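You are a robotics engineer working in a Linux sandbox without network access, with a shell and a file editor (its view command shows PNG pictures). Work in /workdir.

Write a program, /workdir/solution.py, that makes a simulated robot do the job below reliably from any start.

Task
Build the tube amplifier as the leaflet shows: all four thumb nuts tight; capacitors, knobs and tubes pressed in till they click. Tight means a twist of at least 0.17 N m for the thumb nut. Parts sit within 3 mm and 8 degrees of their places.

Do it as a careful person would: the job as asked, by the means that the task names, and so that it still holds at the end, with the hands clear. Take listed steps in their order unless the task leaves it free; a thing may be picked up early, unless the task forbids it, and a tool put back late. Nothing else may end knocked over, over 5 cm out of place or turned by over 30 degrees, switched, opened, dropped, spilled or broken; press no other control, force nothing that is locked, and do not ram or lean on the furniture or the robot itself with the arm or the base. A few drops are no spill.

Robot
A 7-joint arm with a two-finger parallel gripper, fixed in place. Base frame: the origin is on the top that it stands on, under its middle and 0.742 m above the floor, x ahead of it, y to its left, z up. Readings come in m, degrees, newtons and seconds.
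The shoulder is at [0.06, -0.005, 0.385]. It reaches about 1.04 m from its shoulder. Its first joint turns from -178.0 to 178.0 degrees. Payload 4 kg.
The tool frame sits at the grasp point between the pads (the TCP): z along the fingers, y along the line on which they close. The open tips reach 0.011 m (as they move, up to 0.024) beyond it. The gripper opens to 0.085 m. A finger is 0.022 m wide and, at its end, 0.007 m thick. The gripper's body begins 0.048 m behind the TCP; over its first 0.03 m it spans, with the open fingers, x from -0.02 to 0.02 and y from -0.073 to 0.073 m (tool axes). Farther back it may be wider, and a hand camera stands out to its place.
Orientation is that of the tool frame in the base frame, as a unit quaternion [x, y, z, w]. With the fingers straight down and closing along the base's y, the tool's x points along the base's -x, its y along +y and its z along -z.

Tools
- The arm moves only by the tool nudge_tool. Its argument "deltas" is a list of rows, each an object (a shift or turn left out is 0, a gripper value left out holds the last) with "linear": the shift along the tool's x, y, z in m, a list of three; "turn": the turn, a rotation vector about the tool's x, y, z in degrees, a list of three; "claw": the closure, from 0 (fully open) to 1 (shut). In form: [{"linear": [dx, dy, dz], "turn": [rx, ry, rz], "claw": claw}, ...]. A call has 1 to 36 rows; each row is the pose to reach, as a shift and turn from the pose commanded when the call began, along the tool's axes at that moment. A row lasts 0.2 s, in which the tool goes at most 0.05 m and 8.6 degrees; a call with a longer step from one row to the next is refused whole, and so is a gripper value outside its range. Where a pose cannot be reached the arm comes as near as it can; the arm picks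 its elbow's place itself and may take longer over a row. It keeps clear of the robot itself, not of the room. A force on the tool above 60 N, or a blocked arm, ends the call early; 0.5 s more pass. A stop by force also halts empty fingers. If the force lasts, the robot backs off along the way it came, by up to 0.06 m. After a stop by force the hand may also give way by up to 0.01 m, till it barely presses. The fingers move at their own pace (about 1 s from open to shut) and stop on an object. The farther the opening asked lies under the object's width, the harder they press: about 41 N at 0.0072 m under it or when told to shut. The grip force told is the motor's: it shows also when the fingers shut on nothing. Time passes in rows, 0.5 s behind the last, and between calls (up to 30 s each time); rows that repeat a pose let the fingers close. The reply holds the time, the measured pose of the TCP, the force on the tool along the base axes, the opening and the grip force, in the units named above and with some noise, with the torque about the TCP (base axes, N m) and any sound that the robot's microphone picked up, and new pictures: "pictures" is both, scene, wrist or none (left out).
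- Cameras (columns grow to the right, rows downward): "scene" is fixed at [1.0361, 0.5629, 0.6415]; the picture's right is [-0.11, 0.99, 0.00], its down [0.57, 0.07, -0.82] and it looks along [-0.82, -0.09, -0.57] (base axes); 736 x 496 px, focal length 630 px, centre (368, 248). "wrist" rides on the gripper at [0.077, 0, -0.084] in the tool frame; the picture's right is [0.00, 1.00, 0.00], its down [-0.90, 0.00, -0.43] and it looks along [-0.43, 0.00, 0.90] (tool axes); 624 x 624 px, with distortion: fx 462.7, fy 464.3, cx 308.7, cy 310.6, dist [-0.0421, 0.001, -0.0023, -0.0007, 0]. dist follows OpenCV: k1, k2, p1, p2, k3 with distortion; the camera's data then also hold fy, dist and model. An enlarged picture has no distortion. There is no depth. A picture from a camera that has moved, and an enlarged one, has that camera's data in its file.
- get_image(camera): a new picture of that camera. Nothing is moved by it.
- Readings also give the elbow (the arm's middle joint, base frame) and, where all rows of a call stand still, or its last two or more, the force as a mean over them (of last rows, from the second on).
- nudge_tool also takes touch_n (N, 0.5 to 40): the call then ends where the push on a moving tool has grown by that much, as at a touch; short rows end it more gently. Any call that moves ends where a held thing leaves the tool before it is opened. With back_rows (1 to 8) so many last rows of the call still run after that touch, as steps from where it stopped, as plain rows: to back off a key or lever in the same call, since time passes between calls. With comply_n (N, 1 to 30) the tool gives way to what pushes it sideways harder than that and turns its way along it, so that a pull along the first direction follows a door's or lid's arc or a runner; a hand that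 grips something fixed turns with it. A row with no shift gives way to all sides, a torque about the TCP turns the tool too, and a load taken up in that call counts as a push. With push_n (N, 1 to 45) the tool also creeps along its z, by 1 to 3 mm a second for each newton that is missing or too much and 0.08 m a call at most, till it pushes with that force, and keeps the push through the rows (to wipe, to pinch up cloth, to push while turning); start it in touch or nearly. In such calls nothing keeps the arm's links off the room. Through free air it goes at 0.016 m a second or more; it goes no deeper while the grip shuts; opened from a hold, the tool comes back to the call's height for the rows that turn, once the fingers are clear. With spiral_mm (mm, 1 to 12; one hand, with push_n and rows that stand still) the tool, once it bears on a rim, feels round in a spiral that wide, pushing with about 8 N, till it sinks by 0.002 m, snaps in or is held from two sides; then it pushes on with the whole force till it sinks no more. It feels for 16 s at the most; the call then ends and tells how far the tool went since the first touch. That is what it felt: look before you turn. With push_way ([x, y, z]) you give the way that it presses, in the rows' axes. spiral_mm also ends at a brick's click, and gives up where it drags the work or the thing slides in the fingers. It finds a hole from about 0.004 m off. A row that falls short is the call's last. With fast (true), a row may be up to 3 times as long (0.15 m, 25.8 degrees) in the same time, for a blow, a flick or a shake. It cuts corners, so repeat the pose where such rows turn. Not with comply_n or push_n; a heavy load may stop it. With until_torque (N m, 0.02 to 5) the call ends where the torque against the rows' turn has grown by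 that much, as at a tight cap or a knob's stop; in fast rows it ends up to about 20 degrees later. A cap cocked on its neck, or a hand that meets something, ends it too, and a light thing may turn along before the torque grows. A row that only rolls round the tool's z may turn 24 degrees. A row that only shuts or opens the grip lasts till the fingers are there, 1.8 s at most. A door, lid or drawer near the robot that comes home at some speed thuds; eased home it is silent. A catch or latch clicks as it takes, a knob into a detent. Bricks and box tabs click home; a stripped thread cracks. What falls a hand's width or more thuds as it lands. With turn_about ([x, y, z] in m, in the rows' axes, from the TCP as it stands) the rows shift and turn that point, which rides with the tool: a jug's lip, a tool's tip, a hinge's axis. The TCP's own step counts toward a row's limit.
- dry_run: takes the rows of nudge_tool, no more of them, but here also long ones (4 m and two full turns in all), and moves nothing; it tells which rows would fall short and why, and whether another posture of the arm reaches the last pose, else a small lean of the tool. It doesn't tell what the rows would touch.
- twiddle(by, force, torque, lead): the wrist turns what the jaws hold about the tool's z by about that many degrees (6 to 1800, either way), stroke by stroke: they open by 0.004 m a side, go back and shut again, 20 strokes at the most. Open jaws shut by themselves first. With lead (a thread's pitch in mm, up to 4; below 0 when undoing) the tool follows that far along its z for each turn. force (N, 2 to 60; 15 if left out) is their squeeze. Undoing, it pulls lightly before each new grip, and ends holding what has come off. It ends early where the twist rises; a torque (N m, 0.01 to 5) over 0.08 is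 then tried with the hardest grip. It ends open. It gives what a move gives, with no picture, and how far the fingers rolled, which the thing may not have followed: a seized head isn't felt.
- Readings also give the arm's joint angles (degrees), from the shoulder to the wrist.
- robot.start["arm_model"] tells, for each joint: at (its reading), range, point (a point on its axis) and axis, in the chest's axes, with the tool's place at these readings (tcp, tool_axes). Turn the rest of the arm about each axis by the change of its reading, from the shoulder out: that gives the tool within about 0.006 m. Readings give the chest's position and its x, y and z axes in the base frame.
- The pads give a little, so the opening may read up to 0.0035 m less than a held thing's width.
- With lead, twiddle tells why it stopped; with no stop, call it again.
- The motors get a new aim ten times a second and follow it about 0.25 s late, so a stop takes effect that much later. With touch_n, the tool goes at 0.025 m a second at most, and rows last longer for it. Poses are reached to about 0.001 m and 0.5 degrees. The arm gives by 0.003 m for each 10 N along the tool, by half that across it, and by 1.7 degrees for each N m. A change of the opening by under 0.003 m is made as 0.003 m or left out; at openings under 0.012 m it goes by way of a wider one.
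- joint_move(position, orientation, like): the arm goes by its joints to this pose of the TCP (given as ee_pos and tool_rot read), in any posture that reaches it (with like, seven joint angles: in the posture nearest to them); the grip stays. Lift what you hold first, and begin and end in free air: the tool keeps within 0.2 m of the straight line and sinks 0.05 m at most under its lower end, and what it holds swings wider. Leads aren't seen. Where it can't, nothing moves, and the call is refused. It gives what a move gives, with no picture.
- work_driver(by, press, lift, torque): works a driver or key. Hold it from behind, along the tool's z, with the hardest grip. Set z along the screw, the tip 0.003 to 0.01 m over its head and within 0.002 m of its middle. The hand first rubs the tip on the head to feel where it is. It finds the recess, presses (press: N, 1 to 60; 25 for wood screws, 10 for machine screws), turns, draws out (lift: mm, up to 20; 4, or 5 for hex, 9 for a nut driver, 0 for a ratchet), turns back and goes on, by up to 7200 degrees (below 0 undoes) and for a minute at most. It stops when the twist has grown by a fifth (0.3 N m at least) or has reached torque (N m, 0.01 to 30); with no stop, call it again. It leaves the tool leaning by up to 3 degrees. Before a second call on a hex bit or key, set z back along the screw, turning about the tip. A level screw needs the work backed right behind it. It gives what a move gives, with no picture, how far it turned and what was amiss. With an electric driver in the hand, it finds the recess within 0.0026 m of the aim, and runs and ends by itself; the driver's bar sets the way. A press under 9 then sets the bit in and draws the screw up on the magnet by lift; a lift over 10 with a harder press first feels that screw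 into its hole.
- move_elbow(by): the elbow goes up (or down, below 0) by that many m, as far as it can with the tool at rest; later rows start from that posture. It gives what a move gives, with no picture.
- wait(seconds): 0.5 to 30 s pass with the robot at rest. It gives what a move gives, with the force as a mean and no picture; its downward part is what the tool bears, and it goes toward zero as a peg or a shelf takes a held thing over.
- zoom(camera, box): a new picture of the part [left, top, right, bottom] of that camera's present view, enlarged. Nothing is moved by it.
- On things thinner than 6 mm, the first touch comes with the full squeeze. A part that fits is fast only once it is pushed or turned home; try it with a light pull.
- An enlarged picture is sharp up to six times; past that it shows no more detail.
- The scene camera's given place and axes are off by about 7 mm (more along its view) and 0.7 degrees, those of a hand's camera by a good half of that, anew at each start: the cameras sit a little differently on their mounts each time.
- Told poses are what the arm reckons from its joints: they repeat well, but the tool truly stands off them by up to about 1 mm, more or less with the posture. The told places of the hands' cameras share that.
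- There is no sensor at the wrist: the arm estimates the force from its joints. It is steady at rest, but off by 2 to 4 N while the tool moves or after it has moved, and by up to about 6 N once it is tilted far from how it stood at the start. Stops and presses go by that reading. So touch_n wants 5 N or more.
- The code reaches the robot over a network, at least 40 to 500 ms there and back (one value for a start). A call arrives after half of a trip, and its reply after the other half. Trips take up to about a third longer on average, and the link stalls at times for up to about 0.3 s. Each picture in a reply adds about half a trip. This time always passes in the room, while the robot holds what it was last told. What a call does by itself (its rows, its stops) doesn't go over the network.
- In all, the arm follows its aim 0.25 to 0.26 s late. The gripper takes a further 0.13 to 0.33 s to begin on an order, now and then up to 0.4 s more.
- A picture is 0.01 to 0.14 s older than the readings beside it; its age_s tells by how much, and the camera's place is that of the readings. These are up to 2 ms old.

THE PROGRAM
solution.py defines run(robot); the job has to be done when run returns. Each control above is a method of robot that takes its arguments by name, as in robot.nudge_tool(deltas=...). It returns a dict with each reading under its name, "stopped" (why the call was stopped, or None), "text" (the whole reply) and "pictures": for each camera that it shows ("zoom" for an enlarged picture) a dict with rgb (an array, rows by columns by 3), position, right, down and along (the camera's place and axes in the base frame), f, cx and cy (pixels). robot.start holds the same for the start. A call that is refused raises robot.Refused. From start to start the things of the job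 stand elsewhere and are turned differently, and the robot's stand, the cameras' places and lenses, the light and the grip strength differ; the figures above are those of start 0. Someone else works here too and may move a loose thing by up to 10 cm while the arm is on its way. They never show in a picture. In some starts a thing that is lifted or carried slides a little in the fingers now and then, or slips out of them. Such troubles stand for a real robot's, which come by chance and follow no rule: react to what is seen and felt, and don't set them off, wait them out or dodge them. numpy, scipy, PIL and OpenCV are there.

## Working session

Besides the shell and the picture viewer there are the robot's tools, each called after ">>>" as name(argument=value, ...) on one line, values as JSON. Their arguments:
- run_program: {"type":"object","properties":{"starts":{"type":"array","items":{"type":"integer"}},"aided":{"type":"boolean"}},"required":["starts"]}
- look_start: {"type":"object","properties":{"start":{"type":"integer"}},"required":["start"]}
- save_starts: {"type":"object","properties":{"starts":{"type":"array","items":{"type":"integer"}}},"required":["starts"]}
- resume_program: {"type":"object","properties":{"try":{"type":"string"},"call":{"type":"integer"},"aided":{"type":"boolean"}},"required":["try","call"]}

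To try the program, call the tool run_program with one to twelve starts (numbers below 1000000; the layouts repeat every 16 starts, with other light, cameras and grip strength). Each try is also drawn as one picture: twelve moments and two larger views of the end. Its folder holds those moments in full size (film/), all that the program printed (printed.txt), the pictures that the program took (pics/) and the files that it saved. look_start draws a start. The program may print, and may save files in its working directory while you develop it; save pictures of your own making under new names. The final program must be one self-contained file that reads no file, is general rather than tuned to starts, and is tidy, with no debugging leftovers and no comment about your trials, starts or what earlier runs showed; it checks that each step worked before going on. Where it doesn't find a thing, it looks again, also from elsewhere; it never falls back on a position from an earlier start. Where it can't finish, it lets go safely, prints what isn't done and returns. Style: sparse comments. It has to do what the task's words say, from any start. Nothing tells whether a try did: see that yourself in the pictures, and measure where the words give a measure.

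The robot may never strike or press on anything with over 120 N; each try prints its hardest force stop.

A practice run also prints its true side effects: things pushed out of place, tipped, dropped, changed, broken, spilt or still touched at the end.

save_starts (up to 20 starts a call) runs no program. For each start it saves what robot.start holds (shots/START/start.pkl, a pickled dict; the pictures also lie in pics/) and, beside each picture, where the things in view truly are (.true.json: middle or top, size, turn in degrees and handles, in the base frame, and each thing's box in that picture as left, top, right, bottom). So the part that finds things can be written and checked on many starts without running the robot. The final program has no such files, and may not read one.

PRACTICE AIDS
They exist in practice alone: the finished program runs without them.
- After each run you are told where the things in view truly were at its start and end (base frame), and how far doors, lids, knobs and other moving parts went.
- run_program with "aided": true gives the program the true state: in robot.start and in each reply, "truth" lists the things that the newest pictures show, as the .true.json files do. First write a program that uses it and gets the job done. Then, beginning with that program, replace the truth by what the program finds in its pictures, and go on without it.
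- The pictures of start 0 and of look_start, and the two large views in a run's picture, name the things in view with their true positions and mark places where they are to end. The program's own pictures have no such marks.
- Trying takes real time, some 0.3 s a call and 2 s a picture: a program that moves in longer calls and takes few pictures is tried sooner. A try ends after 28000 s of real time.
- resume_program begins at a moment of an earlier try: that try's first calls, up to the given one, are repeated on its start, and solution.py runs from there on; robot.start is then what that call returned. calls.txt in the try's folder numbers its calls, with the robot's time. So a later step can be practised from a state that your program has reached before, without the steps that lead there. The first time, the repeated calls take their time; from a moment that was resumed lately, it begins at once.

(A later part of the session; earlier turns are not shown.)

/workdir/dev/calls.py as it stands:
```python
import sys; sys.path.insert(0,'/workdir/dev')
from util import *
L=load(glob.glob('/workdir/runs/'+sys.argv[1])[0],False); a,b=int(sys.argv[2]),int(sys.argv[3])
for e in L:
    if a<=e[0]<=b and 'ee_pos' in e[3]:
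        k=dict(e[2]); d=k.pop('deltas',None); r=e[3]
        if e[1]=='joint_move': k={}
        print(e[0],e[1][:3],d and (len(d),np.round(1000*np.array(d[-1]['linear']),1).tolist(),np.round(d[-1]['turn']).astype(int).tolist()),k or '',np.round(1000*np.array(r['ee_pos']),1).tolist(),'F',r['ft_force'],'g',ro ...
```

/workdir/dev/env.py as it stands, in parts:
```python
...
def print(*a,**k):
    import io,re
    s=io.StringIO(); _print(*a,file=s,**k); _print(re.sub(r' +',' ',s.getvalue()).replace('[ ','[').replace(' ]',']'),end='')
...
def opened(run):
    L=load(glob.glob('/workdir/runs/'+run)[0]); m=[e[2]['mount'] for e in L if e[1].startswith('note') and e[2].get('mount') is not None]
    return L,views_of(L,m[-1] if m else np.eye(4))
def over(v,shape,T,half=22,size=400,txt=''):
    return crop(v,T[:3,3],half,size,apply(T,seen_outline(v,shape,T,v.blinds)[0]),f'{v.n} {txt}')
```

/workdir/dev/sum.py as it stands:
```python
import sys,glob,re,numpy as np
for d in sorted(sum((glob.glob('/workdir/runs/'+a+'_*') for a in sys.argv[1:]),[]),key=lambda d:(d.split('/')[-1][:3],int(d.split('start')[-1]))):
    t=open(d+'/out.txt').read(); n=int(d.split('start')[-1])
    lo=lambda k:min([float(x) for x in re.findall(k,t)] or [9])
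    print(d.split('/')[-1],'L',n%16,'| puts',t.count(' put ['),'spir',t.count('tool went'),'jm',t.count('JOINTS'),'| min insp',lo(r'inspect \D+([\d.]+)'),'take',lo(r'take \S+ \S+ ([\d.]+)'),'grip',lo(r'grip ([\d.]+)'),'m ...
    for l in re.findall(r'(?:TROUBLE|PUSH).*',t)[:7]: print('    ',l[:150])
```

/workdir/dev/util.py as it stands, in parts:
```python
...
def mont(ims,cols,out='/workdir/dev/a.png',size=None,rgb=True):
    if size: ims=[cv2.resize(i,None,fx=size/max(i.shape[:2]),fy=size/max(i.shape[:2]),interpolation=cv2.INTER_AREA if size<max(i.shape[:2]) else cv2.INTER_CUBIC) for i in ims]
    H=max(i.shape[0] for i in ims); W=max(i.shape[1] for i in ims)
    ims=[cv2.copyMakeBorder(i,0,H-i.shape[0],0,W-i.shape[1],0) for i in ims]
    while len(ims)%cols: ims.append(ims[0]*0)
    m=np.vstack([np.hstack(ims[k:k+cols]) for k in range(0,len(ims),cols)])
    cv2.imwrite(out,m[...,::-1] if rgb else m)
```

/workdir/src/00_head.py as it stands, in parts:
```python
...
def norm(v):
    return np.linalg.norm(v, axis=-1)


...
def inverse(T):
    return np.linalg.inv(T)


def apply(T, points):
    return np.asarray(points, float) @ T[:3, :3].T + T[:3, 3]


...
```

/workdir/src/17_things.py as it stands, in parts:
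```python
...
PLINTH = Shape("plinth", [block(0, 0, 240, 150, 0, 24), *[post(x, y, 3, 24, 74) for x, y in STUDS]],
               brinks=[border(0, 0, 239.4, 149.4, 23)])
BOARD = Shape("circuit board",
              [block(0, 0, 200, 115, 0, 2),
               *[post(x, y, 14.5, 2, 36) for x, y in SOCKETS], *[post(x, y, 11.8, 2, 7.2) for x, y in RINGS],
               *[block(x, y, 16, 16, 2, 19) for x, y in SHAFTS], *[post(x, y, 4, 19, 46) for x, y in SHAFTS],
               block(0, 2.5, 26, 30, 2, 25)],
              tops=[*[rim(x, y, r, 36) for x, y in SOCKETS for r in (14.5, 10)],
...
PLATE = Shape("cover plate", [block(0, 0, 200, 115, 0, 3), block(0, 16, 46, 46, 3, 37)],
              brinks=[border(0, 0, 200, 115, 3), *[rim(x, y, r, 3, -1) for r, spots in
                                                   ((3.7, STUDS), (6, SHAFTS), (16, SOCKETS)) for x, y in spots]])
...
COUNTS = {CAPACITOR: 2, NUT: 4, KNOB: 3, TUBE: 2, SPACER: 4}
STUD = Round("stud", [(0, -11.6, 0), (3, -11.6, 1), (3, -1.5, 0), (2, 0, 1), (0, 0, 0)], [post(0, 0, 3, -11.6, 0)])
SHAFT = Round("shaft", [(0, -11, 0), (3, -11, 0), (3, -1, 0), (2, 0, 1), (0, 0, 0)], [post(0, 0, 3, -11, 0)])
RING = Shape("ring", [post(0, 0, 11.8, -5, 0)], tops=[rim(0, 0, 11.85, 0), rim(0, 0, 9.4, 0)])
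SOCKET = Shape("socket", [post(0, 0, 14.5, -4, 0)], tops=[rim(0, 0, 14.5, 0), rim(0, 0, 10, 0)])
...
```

```bash
cd /workdir; python3 dev/sum.py 023; cat dev/util.py; grep -v "^STATE" runs/023_start71/out.txt | cut -c1-210 | head -150
```

```text
023_start64 L 0 | puts 2 spir 1 jm 0 | min insp 0.61 take 0.48 grip 0.95 mark 0.92 seat 0.89 | Not done: cover plate, thumb nut, thumb nut, thumb nut, thumb nut, kno
     TROUBLE cover plate: the cover plate is not where it was 306
     TROUBLE cover plate: the cover plate is not where it was 323
     TROUBLE cover plate: the cover plate is not where it was 340
023_start66 L 2 | puts 3 spir 1 jm 0 | min insp 0.06 take 0.71 grip 0.32 mark 0.94 seat 0.94 | TypeError: object of type 'numpy.bool' has no len()
     TROUBLE spacer: the arm stopped on its way (stopped in row 7: the held thing left the tool; the commanded pose is now the measured one) 203
     TROUBLE spacer: the spacer does not sit in the fingers as it should 285
     TROUBLE cover plate: the cover plate does not sit in the fingers as it should 347
023_start67 L 3 | puts 3 spir 0 jm 3 | min insp 0.56 take 0.47 grip 0.85 mark 0.0 seat 0.7 | Not done: thumb nut, knob, knob, knob, tube, tube
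     TROUBLE spacer: the stud is not where it was 291
     TROUBLE thumb nut: the thumb nut is not where it was 479
     TROUBLE thumb nut: the thumb nut is not where it was 490
     TROUBLE thumb nut: the thumb nut is not where it was 501
023_start68 L 4 | puts 2 spir 0 jm 2 | min insp 0.06 take 0.94 grip 0.95 mark 1.0 seat 0.99 | Not done: capacitor, spacer, spacer, spacer, spacer, cover plate, thum
     TROUBLE capacitor: the arm stopped on its way (stopped in row 18: the held thing left the tool; the commanded pose is now the measured one) 192
     TROUBLE capacitor: no capacitor is to be seen 223
     TROUBLE capacitor: no capacitor is to be seen 246
023_start69 L 5 | puts 2 spir 0 jm 3 | min insp 0.04 take 0.03 grip 0.92 mark 0.99 seat 0.99 | Not done: capacitor, spacer, spacer, spacer, spacer, cover plate, thum
     TROUBLE capacitor: the capacitor is not where it was 207
     TROUBLE capacitor: there is no free way 226
     TROUBLE capacitor: there is no free way 246
023_start70 L 6 | puts 6 spir 0 jm 1 | min insp 0.42 take 0.53 grip 0.62 mark 0.71 seat 0.62 | The amplifier is built.
     TROUBLE tube: the tube is not where it was 624
     TROUBLE tube: the tube is not where it was 669
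     TROUBLE tube: there is no free way 708
023_start71 L 7 | puts 4 spir 2 jm 2 | min insp 0.34 take 0.65 grip 0.6 mark 0.67 seat 0.63 | The amplifier is built.
023_start73 L 9 | puts 3 spir 0 jm 5 | min insp 0.64 take 0.92 grip 0.92 mark 9 seat 1.0 | Not done: capacitor, capacitor, spacer, spacer, spacer, spacer, cover 
     TROUBLE capacitor: there is no free way 91
     TROUBLE capacitor: there is no free way 121
     TROUBLE capacitor: there is no free way 151
import pickle,cv2,glob,numpy as np,json
np.set_printoptions(precision=2, suppress=True, linewidth=170)
def load(run,pics=True):
    if isinstance(run,int): run=glob.glob(f'/workdir/runs/{run:03d}_*')[0]
    f=open(run+'/log.pkl','rb'); L=[]
    while True:
        try: e=pickle.load(f)
        except (EOFError,pickle.UnpicklingError): return L
        if pics:
            for v in (e[3].get('pictures') or {}).values(): v['rgb']=cv2.imdecode(v['rgb'],1)
        L.append(e)
def mont(ims,cols,out='/workdir/dev/a.png',size=None,rgb=True):
    if size: ims=[cv2.resize(i,None,fx=size/max(i.shape[:2]),fy=size/max(i.shape[:2]),interpolation=cv2.INTER_AREA if size<max(i.shape[:2]) else cv2.INTER_CUBIC) for i in ims]
    H=max(i.shape[0] for i in ims); W=max(i.shape[1] for i in ims)
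    ims=[cv2.copyMakeBorder(i,0,H-i.shape[0],0,W-i.shape[1],0) for i in ims]
    while len(ims)%cols: ims.append(ims[0]*0)
    m=np.vstack([np.hstack(ims[k:k+cols]) for k in range(0,len(ims),cols)])
    cv2.imwrite(out,m[...,::-1] if rgb else m)
S plinth 0.54 [0.1 -10.4 -0.] t0 h0.2
S circuit board 0.82 [-260.1 60. -0.] t0 h0.0
S cover plate 0.5 [269.9 4.2 0.] t0 h0.1
S capacitor 0.53 0.53 [-59.3 117. 8.3] t90 h78.9
S capacitor 0.52 0.52 [-106.2 103.3 7.7] t90 h55.8
S thumb nut 0.67 0.67 [208.5 -199.8 -3.3] t0 h11.7
S thumb nut 0.66 0.66 [199.3 -138.8 5.9] t0 h11.7
S thumb nut 0.62 0.62 [343.7 -118.2 5.3] t0 h11.7
S thumb nut 0.61 0.61 [309.4 -175.9 -3.2] t0 h11.7
S knob 0.7 0.7 [-3.4 -231.2 -0.8] t0 h11.7
S knob 0.69 0.69 [-66.8 -178.8 -0.7] t0 h11.7
S knob 0.51 0.68 [136.7 -181.6 2.1] t90 h-95.5
S tube 0.42 0.26 [142.1 87.4 14.5] t91 h88.4
S tube 0.34 0.41 [337.3 243.6 3.6] t94 h135.3
S tube 0.27 0.11 [-292.2 -170.3 26.1] t0 h11.7
S spacer 0.7 0.7 [-284.5 -75.1 13.7] t0 h11.7
S spacer 0.63 0.63 [-162.8 -233.3 4.8] t0 h11.7
S spacer 0.61 0.61 [46.9 -152.2 13.7] t0 h11.7
S spacer 0.52 0.71 [-285.6 -174.1 4.9] t0 h11.7
touch -0.4
mount [-1.47 -4.36 -5.02] 0.9595070422535211
== circuit board (0, 0) t 136.8
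studs 0.96 [-0.19 -0.45 -0.] ERR[-0.4 1. -0.2] 0.4
inspect circuit board 0.99 [-259.9 60.5 0.] t0 h0.1
 take 0 0.5 0.99 [-0.27 -0.39]  lag [0.5 0.4 0.3] gap 26.0 32.1 [-4.1 2.3 1.7]
 grip 0.98 [0.1 -0. -0.1] [-0.1 0.1 -0.1] ERR[-0.1 0.8 -0.1] 0.6
 grip 0.98 [0. 0. 0.] [-0. 0. -0.] ERR[0.3 -0. -0.4] 0.6
 lag [-0.3 0.3 0.1]  > [0.3 -0.3 0.1] F [-0.5 -0.2 1.4] T [0.06, 0.23, 0.03] 26.0 stopped in row 36: touch
 seat 1.0 [0.6 0.7 0.2] 0.2 home ERR[-0.4 -0. -0.2] 0.4
== capacitor (21, 43) t 194.8
inspect capacitor 0.68 [-59. 117.4 9.3] t87 h79.4 up -1.05 ERR[-0.4 0.6 0.1]
 take 90 1.0 0.98 [0.31 -0.05]  lag [-1.2 0.2 -0.7] gap 17.5 32.1 [0.8 0.4 0.6]
 grip 1.0 [-0.7 -0.1 -0.2] [0. -2. -0.1] ERR[-0.4 0.1 0.1]
 grip 1.0 [-0.2 0. 0.3] [0. -0.9 -0.1] ERR[0.2 0. 0.2]
 lag [-0.1 0.2 0.2]  put [0.17 -0.06 0.16] [280. -310. -0.] t90 h179.7
inspect capacitor 0.68 [279.9 -309.4 0.2] t87 h-0.4 up -1.01 ERR[-0. 0.1 -0.]
 take 30 7.6 0.99 [0.07 -0.17]  lag [0.6 0.2 -0.] gap 17.5 31.4 [-1.1 -2.6 0.8]
 grip 0.95 [-0.1 -0.1 0.1] [-0.1 -2.4 0.] ERR[0.1 -0. 0.4]
 JOINTS [38. 68. -0. 61. 9. 78. 16.]  grip 0.94 [0.1 0. -0.1] [0.1 0.2 -0.] ERR[-0.5 0.4 0.4]
 mark 1.0 [0.44 -0.2]
 lag [0.1 0.3 -0.6]  > [0.7 0.3 1.] F [-0.7 0.3 3.] T [0.0, -0.17, -0.08] 17.5 stopped in row 6: touch
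 lag [0.2 -0.1 -0.]  > [0. 0.5 1.] F [-1. 0.1 1.2] T [-0.01, -0.05, 0.08] 0.0 stopped in row 16: touch
 > [0.3 0.6 -0.3] F [-5. -1.2 20.2] T [-0.22, 0.12, 0.01] 0.0 heard: snap
 seat 0.99 [0.3 0.8 -0.4] 0.5 home ERR[-0.8 -0.3 -0.2]
== capacitor (-21, 43) t 307.6
inspect capacitor 0.71 [-106.1 102.9 9.3] t90 h54.7 up 1.05 ERR[-0.4 1. 0.1]
 take -90 1.8 0.98 [0.2 0.06]  lag [-0.4 0.2 -0.7] gap 17.5 31.4 [-0.5 0.4 0.8]
 grip 1.0 [-0.3 -0.1 0.3] [0. -0.2 0.1] ERR[0.3 -0.3 -0.4]
 grip 1.0 [-0. 0. 0.] [-0. 0. -0.1] ERR[0.1 0.3 -0.1]
 lag [-0.1 1.1 0.7]  put [-0.64 -0.8 -0.19] [200. -370. 0.] t90 h123.2
inspect capacitor 0.77 [199.9 -370.3 -0.2] t90 h123.4 up 1.05 ERR[0.4 0.6 -0.5]
 take 35 9.3 0.89 [0.08 -0.59]  lag [-0.3 -0.3 -0.] gap 17.5 31.9 [-1.6 -1.2 1.]
 grip 0.96 [0.6 -0. -0.1] [-0.6 0.3 0.4] ERR[-0.3 0.4 0.]
 grip 0.98 [0.1 -0. -0.1] [0.1 -0.2 -0.1] ERR[0.3 -0. -0.2]
 mark 0.99 [0.7 0.1]
 lag [-0. 0.6 -0.3]  > [0.3 -0.3 1.1] F [1.9 0.6 2.1] T [-0.23, 0.01, -0.12] 17.5 stopped in row 5: touch
 lag [-0.1 -0.6 0.1]  > [0.2 0.8 0.9] F [-0.5 0. 2.1] T [-0.08, -0.02, -0.01] 0.0 stopped in row 14: touch
 > [0.3 0.4 -0.5] F [-4.1 -3.8 28.1] T [-0.18, 0.17, 0.0] 0.0 heard: snap
 seat 0.98 [-0.3 0.3 -0.2] 0.4 home ERR[0.3 0.4 -0.2]
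== spacer (-88, 46) t 410.1
 JOINTS [-8. 30. -0. 123. -15. 31. 14.] inspect spacer 0.73 [46.8 -151.7 14.1] t0 h11.7 up 1.0 ERR[-0.3 0.7 -0.2]
 take 0 1.2 0.97 [-0.36 -0.4]  lag [0.5 0.1 0.2] gap 12.7 32.2 [0.8 0.7 2.5]
 grip 1.0 [0.3 -0.1 -0.2] [-0.4 -0.1 -0.] ERR[-0.1 0.2 -0.5]
 grip 1.0 [-0.1 0. 0.2] [-0. 0.1 -0.] ERR[-0.1 0.1 -0.4]
 mark 0.94 [0.34 0.26]
 lag [-0.1 -0. 0.5]  > [0.4 0.3 28.1] F [-0.1 0.3 2.] T [0.0, 0.03, 0.02] 12.7 stopped in row 11: touch
 > [1. -0.5 -0.5] F [-5.4 14.7 5.8] T [-0.04, 0.01, -0.12] 12.0 the tool went since the first touch: [0.0009, -0.0004, -0.0004]
 > [0.9 -0.6 -0.5] F [0.2 1.3 1.1] T [-0.09, 0.0, -0.09] 12.0 stopped in row 9: touch
 seat 0.88 [0.3 0.2 0.5] 0.1 home ERR[-1.1 1. -0.8]
== spacer (88, 46) t 480.1
inspect spacer 0.79 [-285.5 -74.6 13.8] t0 h11.7 up 1.0 ERR[-0.2 0.5 -0.4]
 take 10 2.2 0.97 [0.28 -0.42]  lag [0.3 -0.1 -0.4] gap 12.0 31.9 [-0.1 0.4 2.3]
 grip 1.0 [-0.2 -0.1 -0.2] [-0. 0.1 0.] ERR[-0.2 0.4 -0.4]
 grip 1.0 [0. 0. -0.] [0. -0. -0.] ERR[-0.4 0.6 -0.4]
 mark 1.0 [0.15 -0.45]
 lag [0.1 0.4 -0.4]  > [0.5 0. 0.1] F [0.4 0.3 1.4] T [0.02, 0.1, 0.03] 12.0 stopped in row 36: touch
 seat 0.97 [0.2 0.8 0.] 0.2 home ERR[-0.8 -0.1 -0.8]
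== spacer (88, -46) t 537.0
inspect spacer 0.78 [-163.4 -231.8 5.] t0 h11.7 up 1.0 ERR[-0.4 0.9 -0.2]
 take 20 2.3 1.0 [0.08 -0.51]  lag [0.3 -0.2 -0.2] gap 12.0 31.5 [0.7 1.3 0.3]
 grip 1.0 [0.1 -0.1 -0.] [0.1 0.4 -0.] ERR[-0.1 0.5 -0.1]
 grip 1.0 [-0. -0. 0.] [0. -0.1 -0.] ERR[-0.3 0.5 -0.2]
 mark 0.92 [-0.31 -0.47]
 lag [0.2 -0.7 -0.6]  > [-0. -0.2 0.2] F [0.5 1.3 1.3] T [-0.25, -0.05, 0.12] 12.0 stopped in row 36: touch
 seat 0.98 [0.2 0.7 0.] 0.2 home ERR[-0.8 -0.2 -0.8]
== spacer (-88, -46) t 595.2
inspect spacer 0.73 [-285.6 -174.1 5.1] t0 h11.7 up 1.0 ERR[-0.3 1.1 -0.1]
 take 35 4.9 0.99 [0.02 -0.79]  lag [0.4 0.2 -0.6] gap 12.0 31.6 [1.5 1.2 -0.5]
 grip 1.0 [0.2 -0.1 -0.2] [-0.3 0.3 0.2] ERR[-0. 0.5 -0.6]
 grip 1.0 [-0. -0. 0.] [0. -0.1 -0.] ERR[-0.3 -0.4 -0.1]
 mark 0.82 [-0.27 0.4]
 lag [-0. 0.3 0.]  > [-0.4 0.3 28.4] F [-0.8 0.2 1.] T [-0.06, -0.15, -0.16] 12.0 stopped in row 12: touch
 > [-0.1 -1.2 0.1] F [-0.6 -0.3 1.4] T [0.16, -0.11, -0.25] 12.0 the tool went since the first touch: [0.0, -0.0018, -0.0282]|stopped in row 2: it sank and bears again, or is held from two sides; the commanded 
 > [-0.3 -1.1 0.] F [-1. -0.9 1.2] T [0.12, -0.16, -0.15] 12.0 stopped in row 9: touch
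 seat 0.95 [0. -0.1 0.2] 0.1 home ERR[-0.2 1. -0.8]
== cover plate (0, 0) t 656.5
studs 0.94 [0.26 0.08 -0.] ERR[-0.2 1.1 -0.2] 0.4
inspect cover plate 1.0 [270.1 4.5 0.] t0 h0.1
 take 0 0.5 1.0 [-0.22 -0.33]  lag [-0.3 -0.2 0.] gap 46.0 31.6 [-1.8 -0.8 1.5]
 grip 1.0 [0.3 -0.2 -0.3] [-0.1 0.1 -0.] ERR[0.3 0.1 0.3] 0.4
 grip 0.96 [0. 0. 0.] [0. 0. -0.] ERR[0.2 0.4 0.5] 0.4
 lag [0.3 -0.2 0.2]  > [0.6 0.1 -0.] F [0.7 0.8 -1.7] T [-0.02, -0.04, 0.0] 46.0 stopped in row 13: touch
 seat 0.97 [0.1 0.7 0.3] 0.2 home ERR[-0.2 0.1 -0.6] 0.4
== thumb nut (-88, 46) t 703.3
inspect thumb nut 0.65 [199.9 -139.1 5.7] t0 h11.7 up 1.0 ERR[0.2 1. -0.5]
 take 0 1.9 0.74 [-0.5 -0.59]  lag [-0.7 -0.1 -0.4] gap 24.0 31.5 [-0.2 -0.6 -0.3]
 grip 0.9 [0.9 -0.1 -0.9] [-0. -0.5 0.] ERR[0.1 0.6 0.5]
 grip 0.89 [-0. 0. 0.] [0.1 0.1 0.] ERR[-0.3 0.1 0.1]
 mark 0.69 [-0. 0.06]
 lag [-0.2 0.1 -0.2]  > [0.4 -0.3 6.2] F [-0.5 -0.3 0.9] T [0.04, -0.1, 0.0] 24.0 stopped in row 5: touch
 lag [-0.4 -0.1 0.1]  > [-0.2 -0.7 20.6] F [-0.5 0.9 0.4] T [-0.02, 0.01, 0.0] 36.0 strokes: 6
 lag [0.2 -0. 0.3]  > [-0.1 -0.8 20.5] F [-0.1 0. 1.4] T [0.08, -0.07, 0.05] 36.0 strokes: 6
 lag [-1.2 -0.8 -0.2]  > [-0.1 -0.7 22.1] F [0. 1.4 0.6] T [-0.13, -0.01, -0.16] 36.7 strokes: 4|stopped: the twist at the wrist rose to the torque asked for
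 seat 0.64 [-0.5 1. 1.8] 0.3 home ERR[-0.2 0.9 0.4]
== thumb nut (88, 46) t 928.7
inspect thumb nut 0.69 [208.6 -200.4 -2.8] t0 h11.7 up 1.0 ERR[0.3 0.3 0.]
 take 0 1.9 0.78 [-0.02 -0.34]  lag [-0.3 -0.2 -0.2] gap 24.8 31.8 [0.4 1.2 1.3]
 grip 0.91 [0.3 -0.1 -0.4] [0. -0.4 0.] ERR[0.5 0.1 0.4]
 grip 0.82 [0. -0. -0.] [0.1 0.1 0.] ERR[-0.2 0.2 0.]
 mark 0.79 [-0.05 -0.48]
 lag [0.2 -0.2 0.3]  > [0.2 -0.2 6.5] F [-0.5 1.3 0.7] T [-0.11, -0.18, 0.01] 24.8 stopped in row 6: touch
 lag [-0.2 -0.2 -0.6]  > [-0.3 -0.6 20.3] F [-0.4 0.3 0.3] T [-0.04, -0.07, -0.03] 37.9 strokes: 6
 lag [-0.1 0.3 -0.1]  > [0.6 -0.6 21.5] F [-0.2 0.3 -0.4] T [0.07, -0.15, -0.01] 37.9 strokes: 5
 lag [-0. 0.1 0.1]  > [0.2 -0.2 21.7] F [0.4 0.4 -1.1] T [0.0, -0.06, 0.0] 37.9 strokes: 5|stopped: the twist at the wrist rose to the torque asked for
 seat 0.63 [-0.2 1. 1.4] 0.1 home ERR[0.2 -0. 0.4]
== thumb nut (88, -46) t 1157.0
inspect thumb nut 0.62 [309.2 -176.8 -2.9] t0 h11.7 up 1.0 ERR[0.6 1. -0.2]
 take 0 2.0 0.8 [-0.46 -0.34]  lag [-0.4 -0.4 0.4] gap 24.8 31.4 [-0.3 0.7 1.1]
 grip 0.88 [0.2 -0.1 -0.4] [0. -0.3 0.] ERR[0.2 0.7 0.4]
 grip 0.89 [-0. -0. -0.] [0.1 -0. 0.] ERR[-0.1 0.7 0.1]
 mark 0.88 [-0.32 -0.45]
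 lag [-0.3 -0.2 -0.5]  > [0.6 0.1 6.3] F [-0.7 -0.2 2.2] T [0.09, -0.09, 0.04] 24.8 stopped in row 6: touch
 lag [0.1 -0.3 -0.2]  > [0. -0.4 20.] F [-0.3 0.9 0.1] T [-0.1, -0.11, -0.06] 37.2 strokes: 6
 lag [0.6 -0.1 -0.8]  > [-0.4 -0.4 21.1] F [-0.4 -0.3 0.1] T [0.06, -0.07, -0.09] 36.7 strokes: 6
 lag [0.2 -0.6 -0.4]  > [0.3 0. 22.7] F [-2.1 0.3 0.6] T [0.11, -0.19, -0.08] 36.0 strokes: 4|stopped: the twist at the wrist rose to the torque asked for
 seat 0.66 [0.1 0.9 1.6] 0.3 home ERR[-0.5 -0.1 0.4]
== thumb nut (-88, -46) t 1387.7
inspect thumb nut 0.63 [343.8 -118.6 6.2] t0 h11.7 up 1.0 ERR[0.3 1. -0.1]
 take 0 1.9 0.7 [-0.09 -0.21]  lag [0.3 0.4 0.2] gap 24.4 31.5 [-1.2 0. 1.7]
 grip 0.9 [0.4 -0.1 -0.2] [0. -0.3 0.] ERR[0.8 0.6 0.7]
 grip 0.85 [0.1 0. -0.1] [0. 0.1 0.] ERR[0.4 0.6 0.4]
 mark 0.67 [-0.41 -0.15]
 lag [-0.4 0.1 -0.]  > [0.3 -0.3 6.5] F [-0.2 0.2 1.8] T [0.09, -0.09, -0.1] 24.4 stopped in row 5: touch
 lag [0.5 -0.6 0.1]  > [0. -0.5 21.2] F [-1. 1. 1.3] T [0.01, -0.11, 0.01] 36.7 strokes: 6
 lag [0.7 0.2 0.]  > [-0.2 -0.4 20.4] F [-0.5 0.1 1.8] T [0.11, -0.14, 0.02] 36.0 strokes: 5
 lag [0.1 0.5 0.1]  > [0.1 -0.5 21.1] F [-0.5 0.3 -0.1] T [0.16, -0.16, -0.05] 36.7 strokes: 5|stopped: the twist at the wrist rose to the torque asked for
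 seat 0.7 [-0.1 1.3 1.8] 0.4 home ERR[-0. 0.5 0.4]
== knob (45, -36) t 1615.2
inspect knob 0.69 [-4. -230.9 0.1] t0 h11.7 up 1.81 ERR[-0.1 0.5 -0.1]
 take 0 1.3 0.65 [0.22 -0.17]  lag [1. 0.6 0.2] gap 22.3 31.3 [-1.4 0.3 0.5]
```

```bash
cd /workdir; grep -v "^STATE" runs/023_start64/out.txt | cut -c1-210 | tail -16; echo; grep -v "^STATE" runs/023_start66/out.txt | cut -c1-230 | awk '/== spacer/{p=1} p' | grep -v "^ grip 0.9\|^ grip 1\|^ mark\|^ seat 0.9"
```

```text
 mark 0.98 [-0.08 0.23]
 lag [0.1 -0.1 0.]  > [0.2 -0. 0.3] F [-0.5 -0.3 0.5] T [0.24, -0.18, 0.04] 12.4 stopped in row 36: touch
 seat 0.97 [0.4 -0. -0.3] 0.1 home ERR[-0.3 0.5 -0.3]
== cover plate (0, 0) t 562.5
studs 0.9 [-0.07 0.12 -0.] ERR[0.3 0.5 0.3] 0.1
inspect cover plate 1.0 [270.2 5. 0.] t0 h-0.1
 take -20 2.3 0.54 [0.66 -1.] TROUBLE cover plate: the cover plate is not where it was 306
plinth 0.8 [1.1 -9.3 31.] t0 h-0.1
studs 0.91 [-0.55 -1.01 -0.] ERR[-0.2 0.5 0.3] 0.1
inspect cover plate 1.0 [270.2 4.6 0.] t0 h-0.1
 take -20 2.3 0.48 [-0.44 -0.71] TROUBLE cover plate: the cover plate is not where it was 323
plinth 0.78 [1.2 -9.4 31.] t0 h-0.1
studs 0.9 [-0.22 -1.08 -0.] ERR[0.3 0.4 0.3] 0.1
inspect cover plate 1.0 [270.3 4.8 -0.] t0 h-0.1
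 take -20 2.3 0.51 [-0.38 -0.78] TROUBLE cover plate: the cover plate is not where it was 340
Not done: cover plate, thumb nut, thumb nut, thumb nut, thumb nut, knob, knob, knob, tube, tube

== spacer (-88, 46) t 277.8
inspect spacer 0.8 [-31.7 -227.5 5.5] t0 h2.9 up 1.0 ERR[-0.3 -0.3 -0.1]
 take 0 1.2 0.98 [0.08 -0.07]  lag [-0.4 0.4 -0.1] gap 12.4 31.9 [1. -1.4 2.5]
 lag [-0.3 -0.3 -0.4]  > [-0. 0.2 0.2] F [-0.4 -0.4 1.8] T [0.03, -0.04, 0.08] 12.4 stopped in row 36: touch
== spacer (88, 46) t 324.7
inspect spacer 0.79 [-130.9 -272.2 5.2] t0 h2.9 up 1.0 ERR[-0.6 0.1 -0.4]
 take 0 1.6 0.99 [0.12 -0.28]  lag [-0.6 0.1 0.2] gap 12.8 31.3 [-0.3 -0.1 1.2]
TROUBLE spacer: the arm stopped on its way (stopped in row 7: the held thing left the tool; the commanded pose is now the measured one) 203
plinth 0.86 [-0.1 -9.4 31.] t0 h0.2
inspect spacer 0.82 [-285. -74.4 14.8] t0 h2.9 up 1.0 ERR[-0.5 -0.6 0.2]
 take 10 1.7 0.98 [0.28 0.28]  lag [-0.2 -0. -0.4] gap 12.0 32.0 [0.2 0.1 1.7]
 lag [-0.2 -0.3 -0.1]  > [0.6 0.6 0.4] F [-0.1 0.4 0.8] T [-0.02, -0.11, 0.18] 12.0 stopped in row 36: touch
== spacer (88, -46) t 407.3
inspect spacer 0.06 [-50.4 -148.5 10.] t67 h90.0 S spacer 0.69 0.69 [-94.5 -221.5 5.4] t0 h2.9
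inspect spacer 0.79 [-94.8 -221.3 5.7] t0 h2.9 up 1.0 ERR[-0. 0.1 0.1]
 take 0 1.2 1.0 [0.45 -0.14]  lag [0.3 0.1 0.4] gap 12.8 31.5 [0.5 -0.2 0.9]
 lag [-0.2 0.2 0.2]  > [0.7 0.1 0.3] F [1.1 -0.4 0.2] T [0.04, 0.18, 0.13] 12.4 stopped in row 36: touch
== spacer (-88, -46) t 465.8
inspect spacer 0.76 [-286.4 -153.2 14.6] t0 h2.9 up 1.0 ERR[-0.8 -0.2 0.]
 take 20 2.4 0.96 [0.68 0.16]  lag [-0.2 -0.5 0.6] gap 12.8 32.4 [0. -0.2 3.]
 grip 0.49 [7.1 0.1 0.8] [-0.1 -3.5 0.] ERR[3.5 1.3 3.5]
TROUBLE spacer: the spacer does not sit in the fingers as it should 285
 grip 0.32 [6.6 -0.2 0.1] [0.3 6.5 -0.1] ERR[2.9 2.7 4.]
 lag [0.1 -0.5 -2.3]  put [0.01 0.62 6.3] [-285.7 -153. 14.6] t0 h-42.4
plinth 0.82 [0.3 -9.4 31.] t0 h0.1
inspect spacer 0.76 [-284.7 -151.1 14.7] t0 h2.9 up 1.0 ERR[-0.1 -0.2 0.1]
 take 20 2.4 0.96 [0.76 0.41]  lag [-0.1 -0.7 -0.2] gap 12.0 31.7 [0.2 -0.5 2.1]
 lag [0.1 -0.2 0.3]  > [-0.6 0.2 28.6] F [-0.2 -0.5 1.7] T [-0.03, -0.02, 0.12] 12.0 stopped in row 11: touch
 > [-0.2 0.3 0.5] F [-0.2 0.7 0.6] T [-0.28, -0.04, 0.2] 12.0 the tool went since the first touch: [0.0003, 0.0003, -0.0282]|stopped in row 2: it sank and bears again, or is held from two sides; the commanded pose is now the measu
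 > [0.1 0.3 0.5] F [-0.3 0.9 0.4] T [-0.23, -0.03, 0.17] 12.0 stopped in row 8: touch
== cover plate (0, 0) t 575.7
studs 0.95 [-0.16 -0.13 -0.] ERR[-0.5 -0.3 -0.6] 0.1
inspect cover plate 1.0 [270. 5.3 0.] t0 h0.0
 take -10 1.2 0.71 [-0.73 0.07]  lag [-0.7 -0.4 -0.6] gap 46.0 31.7 [0.2 -0.1 1.]
 grip 0.39 [-0.6 -0.2 4.7] [-0.5 -8.1 -0.] ERR[0.7 -0.1 11.4] 0.0
TROUBLE cover plate: the cover plate does not sit in the fingers as it should 347
 grip 0.34 [-2.9 0.1 1.3] [-0.2 -11.5 0.7] ERR?
 put [-0.28 -0.47 38.4] [269.2 5.3 0.] t0 h0.0
plinth 0.8 [0. -9.4 31.] t0 h0.2
studs 0.86 [-0.16 -0.11 -0.] ERR[-0.7 -0.2 -0.6] 0.1
inspect cover plate 0.39 [127.3 201.4 38.3] t0 h0.6
Traceback (most recent call last):
 File "solution.py", line 1717, in run
 try: _run(R)
 ~~~~^^^
 File "solution.py", line 1644, in run
 build(bench, jobs)
 ~~~~~^^^^^^^^^^^^^
 File "solution.py", line 1630, in build
 fit_part(bench, step, spot)
 ~~~~~~~~^^^^^^^^^^^^^^^^^^^
 File "solution.py", line 1605, in fit_part
 move = fetch(bench, step, bench.things[0].T @ pose([*spot, step.home]))
 File "solution.py", line 1457, in fetch
 if not inspect(bench, thing):
 ~~~~~~~^^^^^^^^^^^^^^
 File "solution.py", line 1309, in inspect
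 T, share = match_slab(bench, views, shape, point, 260, [thing])
 ~~~~~~~~~~^^^^^^^^^^^^^^^^^^^^^^^^^^^^^^^^^^^^^^^^^^
 File "solution.py", line 974, in match_slab
 T, _ = find_rectangle([view.without(placed([LEAFLET, PILLAR], bench.mat)) for view in views],
 ~~~~~~~~~~~~~~^^^^^^^^^^^^^^^^^^^^^^^^^^^^^^^^^^^^^^^^^^^^^^^^^^^^^^^^^^^^^^^^^^^^^^^^
 File "solution.py", line 671, in find_rectangle
 middle = len(mask) // 2
 ~~~^^^^^^
TypeError: object of type 'numpy.bool' has no len()
```

```bash
cd /workdir; cat > dev/t.py <<'EOF'
from env import *
S={x.name:x for x in (PLINTH,BOARD,PLATE,*COUNTS,STUD,RING,SOCKET,SHAFT)}
ims=[]
for run,n,half in (('023_start64',306,130),('023_start67',479,22),('023_start70',624,45),('023_start67',291,22),('023_start69',207,30)):
    L,V=opened(run)
    k=[e for e in L if e[0]==n and e[1].startswith('note')][0][2]
    ims.append(over(V[n],S[k['shape']],k['T'],half,420,run))
for run,n,half in (('023_start66',285,25),('023_start66',347,130)):
    L,V=opened(run)
    k=[e for e in L if e[0]==n and e[1].startswith('note')][0][2]
    ims.append(over(V[n],S[k['shape']],V[n].tool@k['grip'],half,420,run))
mont(ims,4)
EOF
python3 dev/t.py
```

```text
(no output)
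```

View /workdir/dev/a.png

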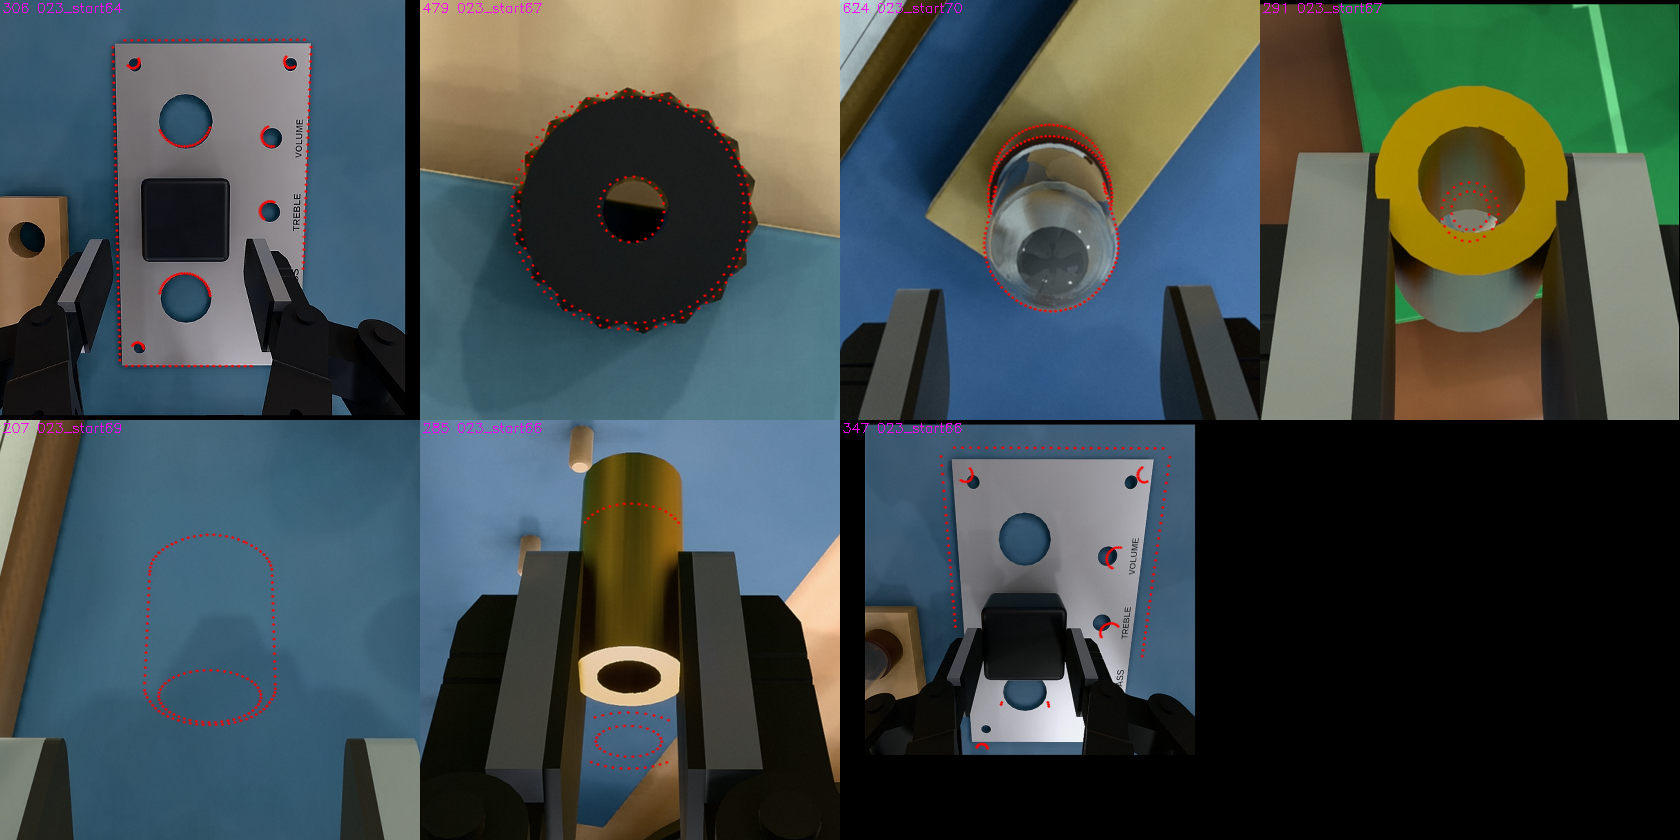

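```bash
cd /workdir; grep -v "^STATE" runs/023_start68/out.txt | cut -c1-230 | awk '/== capac/{p=1} p' | tail -22; python3 dev/calls.py 023_start68 186 194 60;  python3 dev/calls.py 023_start66 199 205 60; python3 dev/calls.py 023_start66 282 286 60; python3 dev/calls.py 023_start66 344 362 60; ls runs/023_start68 runs/023_start68/film
```

```text
 grip 1.0 [-0.3 0. 0.4] [-0.3 2.4 -0.4] ERR[-0.4 -0.5 -0.1]
 grip 1.0 [-0. -0. 0.1] [0. -0. 0.] ERR[0.4 -0.3 0.4]
 lag [0.6 0.4 0.2]  put [-0.49 -0.39 0.16] [180. -330. 2.] t0 h-93.7
inspect capacitor 0.58 [178.9 -330.9 2.] t0 h12.6 up 1.83 ERR[-1. -0.1 0.3]
 take 0 1.5 0.99 [0.22 0.12]  lag [0.2 0. 0.6] gap 17.7 32.7 [-0.8 -0.2 1.2]
 grip 1.0 [0.5 -0.1 0.] [-0.1 -0.1 0.] ERR[-0.1 1. 0.8]
 grip 1.0 [0.1 0. -0.1] [-0. -0. 0.] ERR[-0.7 0.6 0.4]
 mark 1.0 [-0.2 0.44]
 lag [0.5 0.2 -0.2]  > [0.6 0.4 1.2] F [-0.5 -0.5 2.2] T [0.07, 0.07, -0.03] 17.7 stopped in row 6: touch
 lag [0.3 0.3 0.5]  > [0.5 -0.5 0.7] F [-0.3 -0.5 2.7] T [0.17, 0.03, -0.06] 0.0 stopped in row 14: touch
 > [1.1 -0.5 -0.5] F [-3.4 -1.9 18.9] T [0.05, 0.2, -0.05] 0.0 heard: snap
 seat 0.99 [-0.1 0.1 -0.1] 0.5 home ERR[0. 0.6 0.3]
== capacitor (-21, 43) t 352.2
inspect capacitor 0.65 [102.2 121.5 9.2] t87 h57.8 up -1.02 ERR[-0.3 0.1 0.4]
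 take 90 1.0 0.98 [-0. 0.21]  lag [0.2 -0.6 -1.1] gap 17.7 32.8 [-0.4 -2.1 0.1]
 grip 1.0 [0.4 -0.1 -0.3] [0. -2. -0.] ERR[-0.4 0.3 0.3]
TROUBLE capacitor: the arm stopped on its way (stopped in row 18: the held thing left the tool; the commanded pose is now the measured one) 192
plinth 0.93 [-0.8 -8.9 31.] t0 h0.0
inspect capacitor 0.06 [68.9 -363. -0.2] t91 h-92.0  JOINTS [55. -4. -0. 137. -10. 28. 23.] TROUBLE capacitor: no capacitor is to be seen 223
plinth 0.93 [-0.9 -8.8 31.] t0 h0.0
TROUBLE capacitor: no capacitor is to be seen 246
Not done: capacitor, spacer, spacer, spacer, spacer, cover plate, thumb nut, thumb nut, thumb nut, thumb nut, knob, knob, knob, tube, tube
186 nud (3, [0.3, -0.2, 10.0], [0, 0, 0]) {'touch_n': 9} [607.1, 303.4, 46.5] F [-0.1, -1.5, 1.6] g 28.3  
187 nud (6, [-0.4, -0.3, 11.9], [0, 0, 0]) {'touch_n': 9} [606.8, 303.0, 34.7] F [-0.7, -1.6, 0.6] g 28.3  
188 nud (3, [0.3, -0.3, 4.1], [0, 0, 0]) {'touch_n': 9} [606.7, 304.4, 31.7] F [-0.6, -2.3, 0.0] g 28.3  
189 nud (1, [-0.0, 0.0, -0.0], [0, 0, 0])  [606.6, 304.4, 31.5] F [-0.4, -2.1, 0.1] g 17.7  
190 nud (5, [0.7, 0.0, -16.0], [0, 0, 0])  [606.7, 304.5, 47.0] F [-0.9, -1.1, -2.5] g 17.7  
192 nud (19, [-426.1, 244.3, -33.9], [-2, -2, 67])  [476.2, -170.2, 108.9] F [0.2, -0.9, -1.0] g 0.0 stopped in row 18: the held thing left the tool; the command thud
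193 nud (5, [0.0, -0.0, -45.0], [0, 0, 0])  [475.6, -169.8, 153.9] F [-0.1, -1.6, -2.5] g 0.0  thud, thud
194 nud (9, [-109.7, -285.1, -100.2], [13, 0, 10])  [481.5, 136.0, 254.1] F [-0.3, -1.9, -0.1] g 85.3  
199 nud (2, [-0.0, -0.2, 3.9], [0, 0, 0]) {'touch_n': 9} [332.2, 10.7, 28.7] F [-0.5, -0.1, 1.3] g 22.4  
200 nud (1, [0.0, 0.0, 0.0], [0, 0, 0])  [332.1, 10.7, 28.6] F [-0.3, -0.1, 1.2] g 12.8  
201 nud (5, [0.0, 0.0, -16.0], [0, 0, 0])  [332.0, 10.5, 44.9] F [-0.1, 0.2, -2.0] g 12.8  
203 nud (13, [227.7, -302.2, -102.5], [0, 0, -28])  [417.5, 120.2, 129.5] F [-1.2, -1.0, 0.0] g 0.0 stopped in row 7: the held thing left the tool; the commande thud
204 nud (5, [-0.0, -0.0, -45.0], [0, 0, 0])  [417.3, 120.5, 175.1] F [-0.5, 0.8, -1.5] g 0.0  
205 nud (8, [84.0, -74.9, -83.7], [12, 2, 41])  [488.8, 209.1, 257.4] F [-0.4, -0.7, -1.0] g 85.2  
282 nud (4, [-5.5, -0.0, -15.0], [0, 0, 0])  [185.9, 141.1, 53.3] F [0.6, -0.5, -1.1] g 12.8  
284 nud (9, [161.7, 83.0, -155.9], [9, 0, 26])  [389.2, 226.7, 144.5] F [-0.6, -1.0, 0.3] g 12.0  
286 nud (17, [-17.1, -0.0, -47.0], [0, 0, 0]) {'touch_n': 25} [388.7, 226.5, 195.0] F [0.0, 0.1, -1.1] g 12.0  
344 nud (2, [-0.2, -0.0, 4.0], [0, 0, 0]) {'touch_n': 9} [743.6, 284.4, 41.4] F [-1.2, 1.3, 0.8] g 56.4  
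345 nud (1, [0.0, -0.0, -0.0], [0, 0, 0])  [742.8, 284.7, 41.7] F [0.2, -0.1, 1.0] g 46.0  
346 nud (4, [2.8, 0.0, -15.8], [0, 0, 0])  [743.4, 285.1, 58.5] F [1.3, 2.1, 2.0] g 46.0  
348 nud (17, [8.7, 0.0, -49.2], [0, 0, 0]) {'touch_n': 25} [743.2, 284.7, 106.7] F [-1.0, -1.5, -5.3] g 46.0  
349 nud (5, [-5.1, 0.5, 26.0], [0, 0, 0])  [741.6, 283.9, 76.2] F [-0.7, -1.1, -7.5] g 45.6  
351 nud (4, [-3.5, -0.1, 18.7], [0, 0, 0]) {'touch_n': 9} [742.5, 283.8, 80.1] F [0.6, 0.3, 1.7] g 3.6 stopped in row 1: the held thing left the tool; the commande 
352 nud (1, [0.0, 0.0, 0.0], [0, 0, 0])  [742.5, 283.9, 80.1] F [0.4, 0.6, 1.8] g 12.0  
353 nud (5, [0.0, 0.0, -45.0], [0, 0, 0])  [734.7, 284.3, 124.4] F [0.7, -0.1, -1.9] g 12.0  
354 nud (7, [-205.4, 76.3, -172.3], [1, -12, 48])  [498.7, 220.6, 259.2] F [-0.8, 0.9, 0.7] g 84.8  
356 nud (18, [-110.9, 7.0, 11.5], [-14, 14, -142])  [423.1, 302.4, 255.4] F [0.3, 0.5, -1.1] g 84.8  
358 nud (6, [-69.3, 11.4, 41.6], [5, 15, 44])  [446.4, 232.6, 219.7] F [0.8, 0.1, 0.7] g 84.8  
runs/023_start68:
calls.txt
film
film.png
log.pkl
out.txt
pics
printed.txt
solution.py

runs/023_start68/film:
00_0s.png
01_24s.png
02_51s.png
03_87s.png
04_128s.png
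05_153s.png
06_198s.png
07_236s.png
08_283s.png
09_333s.png
10_416s.png
11_473s.png
```

```bash
cd /workdir; cat > dev/t.py <<'EOF'
from env import *
L,V=opened('023_start66')
for n,name in ((283,'spacer'),(285,'spacer'),(288,'spacer'),(340,'plate'),(347,'plate'),(350,'plate'),(355,'plate'),(357,'plate'),(367,'plate')):
    e=[e for e in L if e[0]==n and e[1]=='zoom']
    if not e: print(n,'no'); continue
    r=e[0][3]; v=V[n]
    d=sorted([t for t in r['truth'] if name in t['name']],key=lambda t:norm(1000*np.array(t['centre'])-v.tool[:3,3]))
    if d: t=d[0]; print(n,name,apply(inverse(v.tool),1000*np.array(t['centre'])),1000*np.array(t['centre'])-v.tool[:3,3],t['foot_top_z'],t['tilt'],t['yaw'],'down in tool',-v.tool[2,:3])
mont([V[n].rgb for n in (283,285,347,350)]+[cv2.imread(f)[...,::-1] for f in sorted(glob.glob('runs/023_start66/film/*'))[-1:]+sorted(glob.glob('runs/023_start68/film/*'))[-1:]],3,size=520)
EOF
python3 dev/t.py; cat runs/023_start68/printed.txt | tail; tail -5 runs/023_start68/calls.txt
```

```text
283 spacer [1.74 -0.37 18.81] [-3.65 -3.12 -18.27] [0.021, 0.049] 0 -101.0 down in tool [0.34 -0. 0.94]
285 spacer [6.23 0.31 24.23] [-2.1 -0.95 -24.91] [0.106, 0.134] 0 -141.0 down in tool [0.34 0. 0.94]
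288 spacer [5.63 -0.29 24.11] [-2.28 -1.88 -24.59] [0.038, 0.066] 0 -113.0 down in tool [0.34 -0. 0.94]
340 plate [-0.72 16.61 65.09] [10.02 -16.85 -64.26] [0.005, 0.042] 0 -3.0 down in tool [-0.18 0.01 0.98]
347 plate [-3.58 15.83 35.48] [1.89 -15.96 -35.55] [0.005, 0.042] 0 -3.0 down in tool [-0.18 -0. 0.98]
350 plate [-6.47 17.41 43.89] [0.66 -17.35 -44.38] [0.009, 0.069] 6 -3.0 down in tool [-0.18 0. 0.98]
355 plate [137.96 -207.51 237.58] [245.93 48.04 -236.11] [0.005, 0.042] 0 -4.0 down in tool [0.08 0.05 1.]
357 plate [-41.41 260.92 298.68] [321.82 -34. -232.97] [0.005, 0.042] 0 -4.0 down in tool [0.02 -0.22 0.98]
367 plate [-10.22 7.59 169.89] [23.04 64.63 -155.94] [0.005, 0.042] 0 -4.0 down in tool [-0.23 0.4 0.89]
243 467.5 s nudge_tool
244 467.7 s zoom
245 470.5 s nudge_tool
246 470.7 s zoom
247 472.9 s nudge_tool
```

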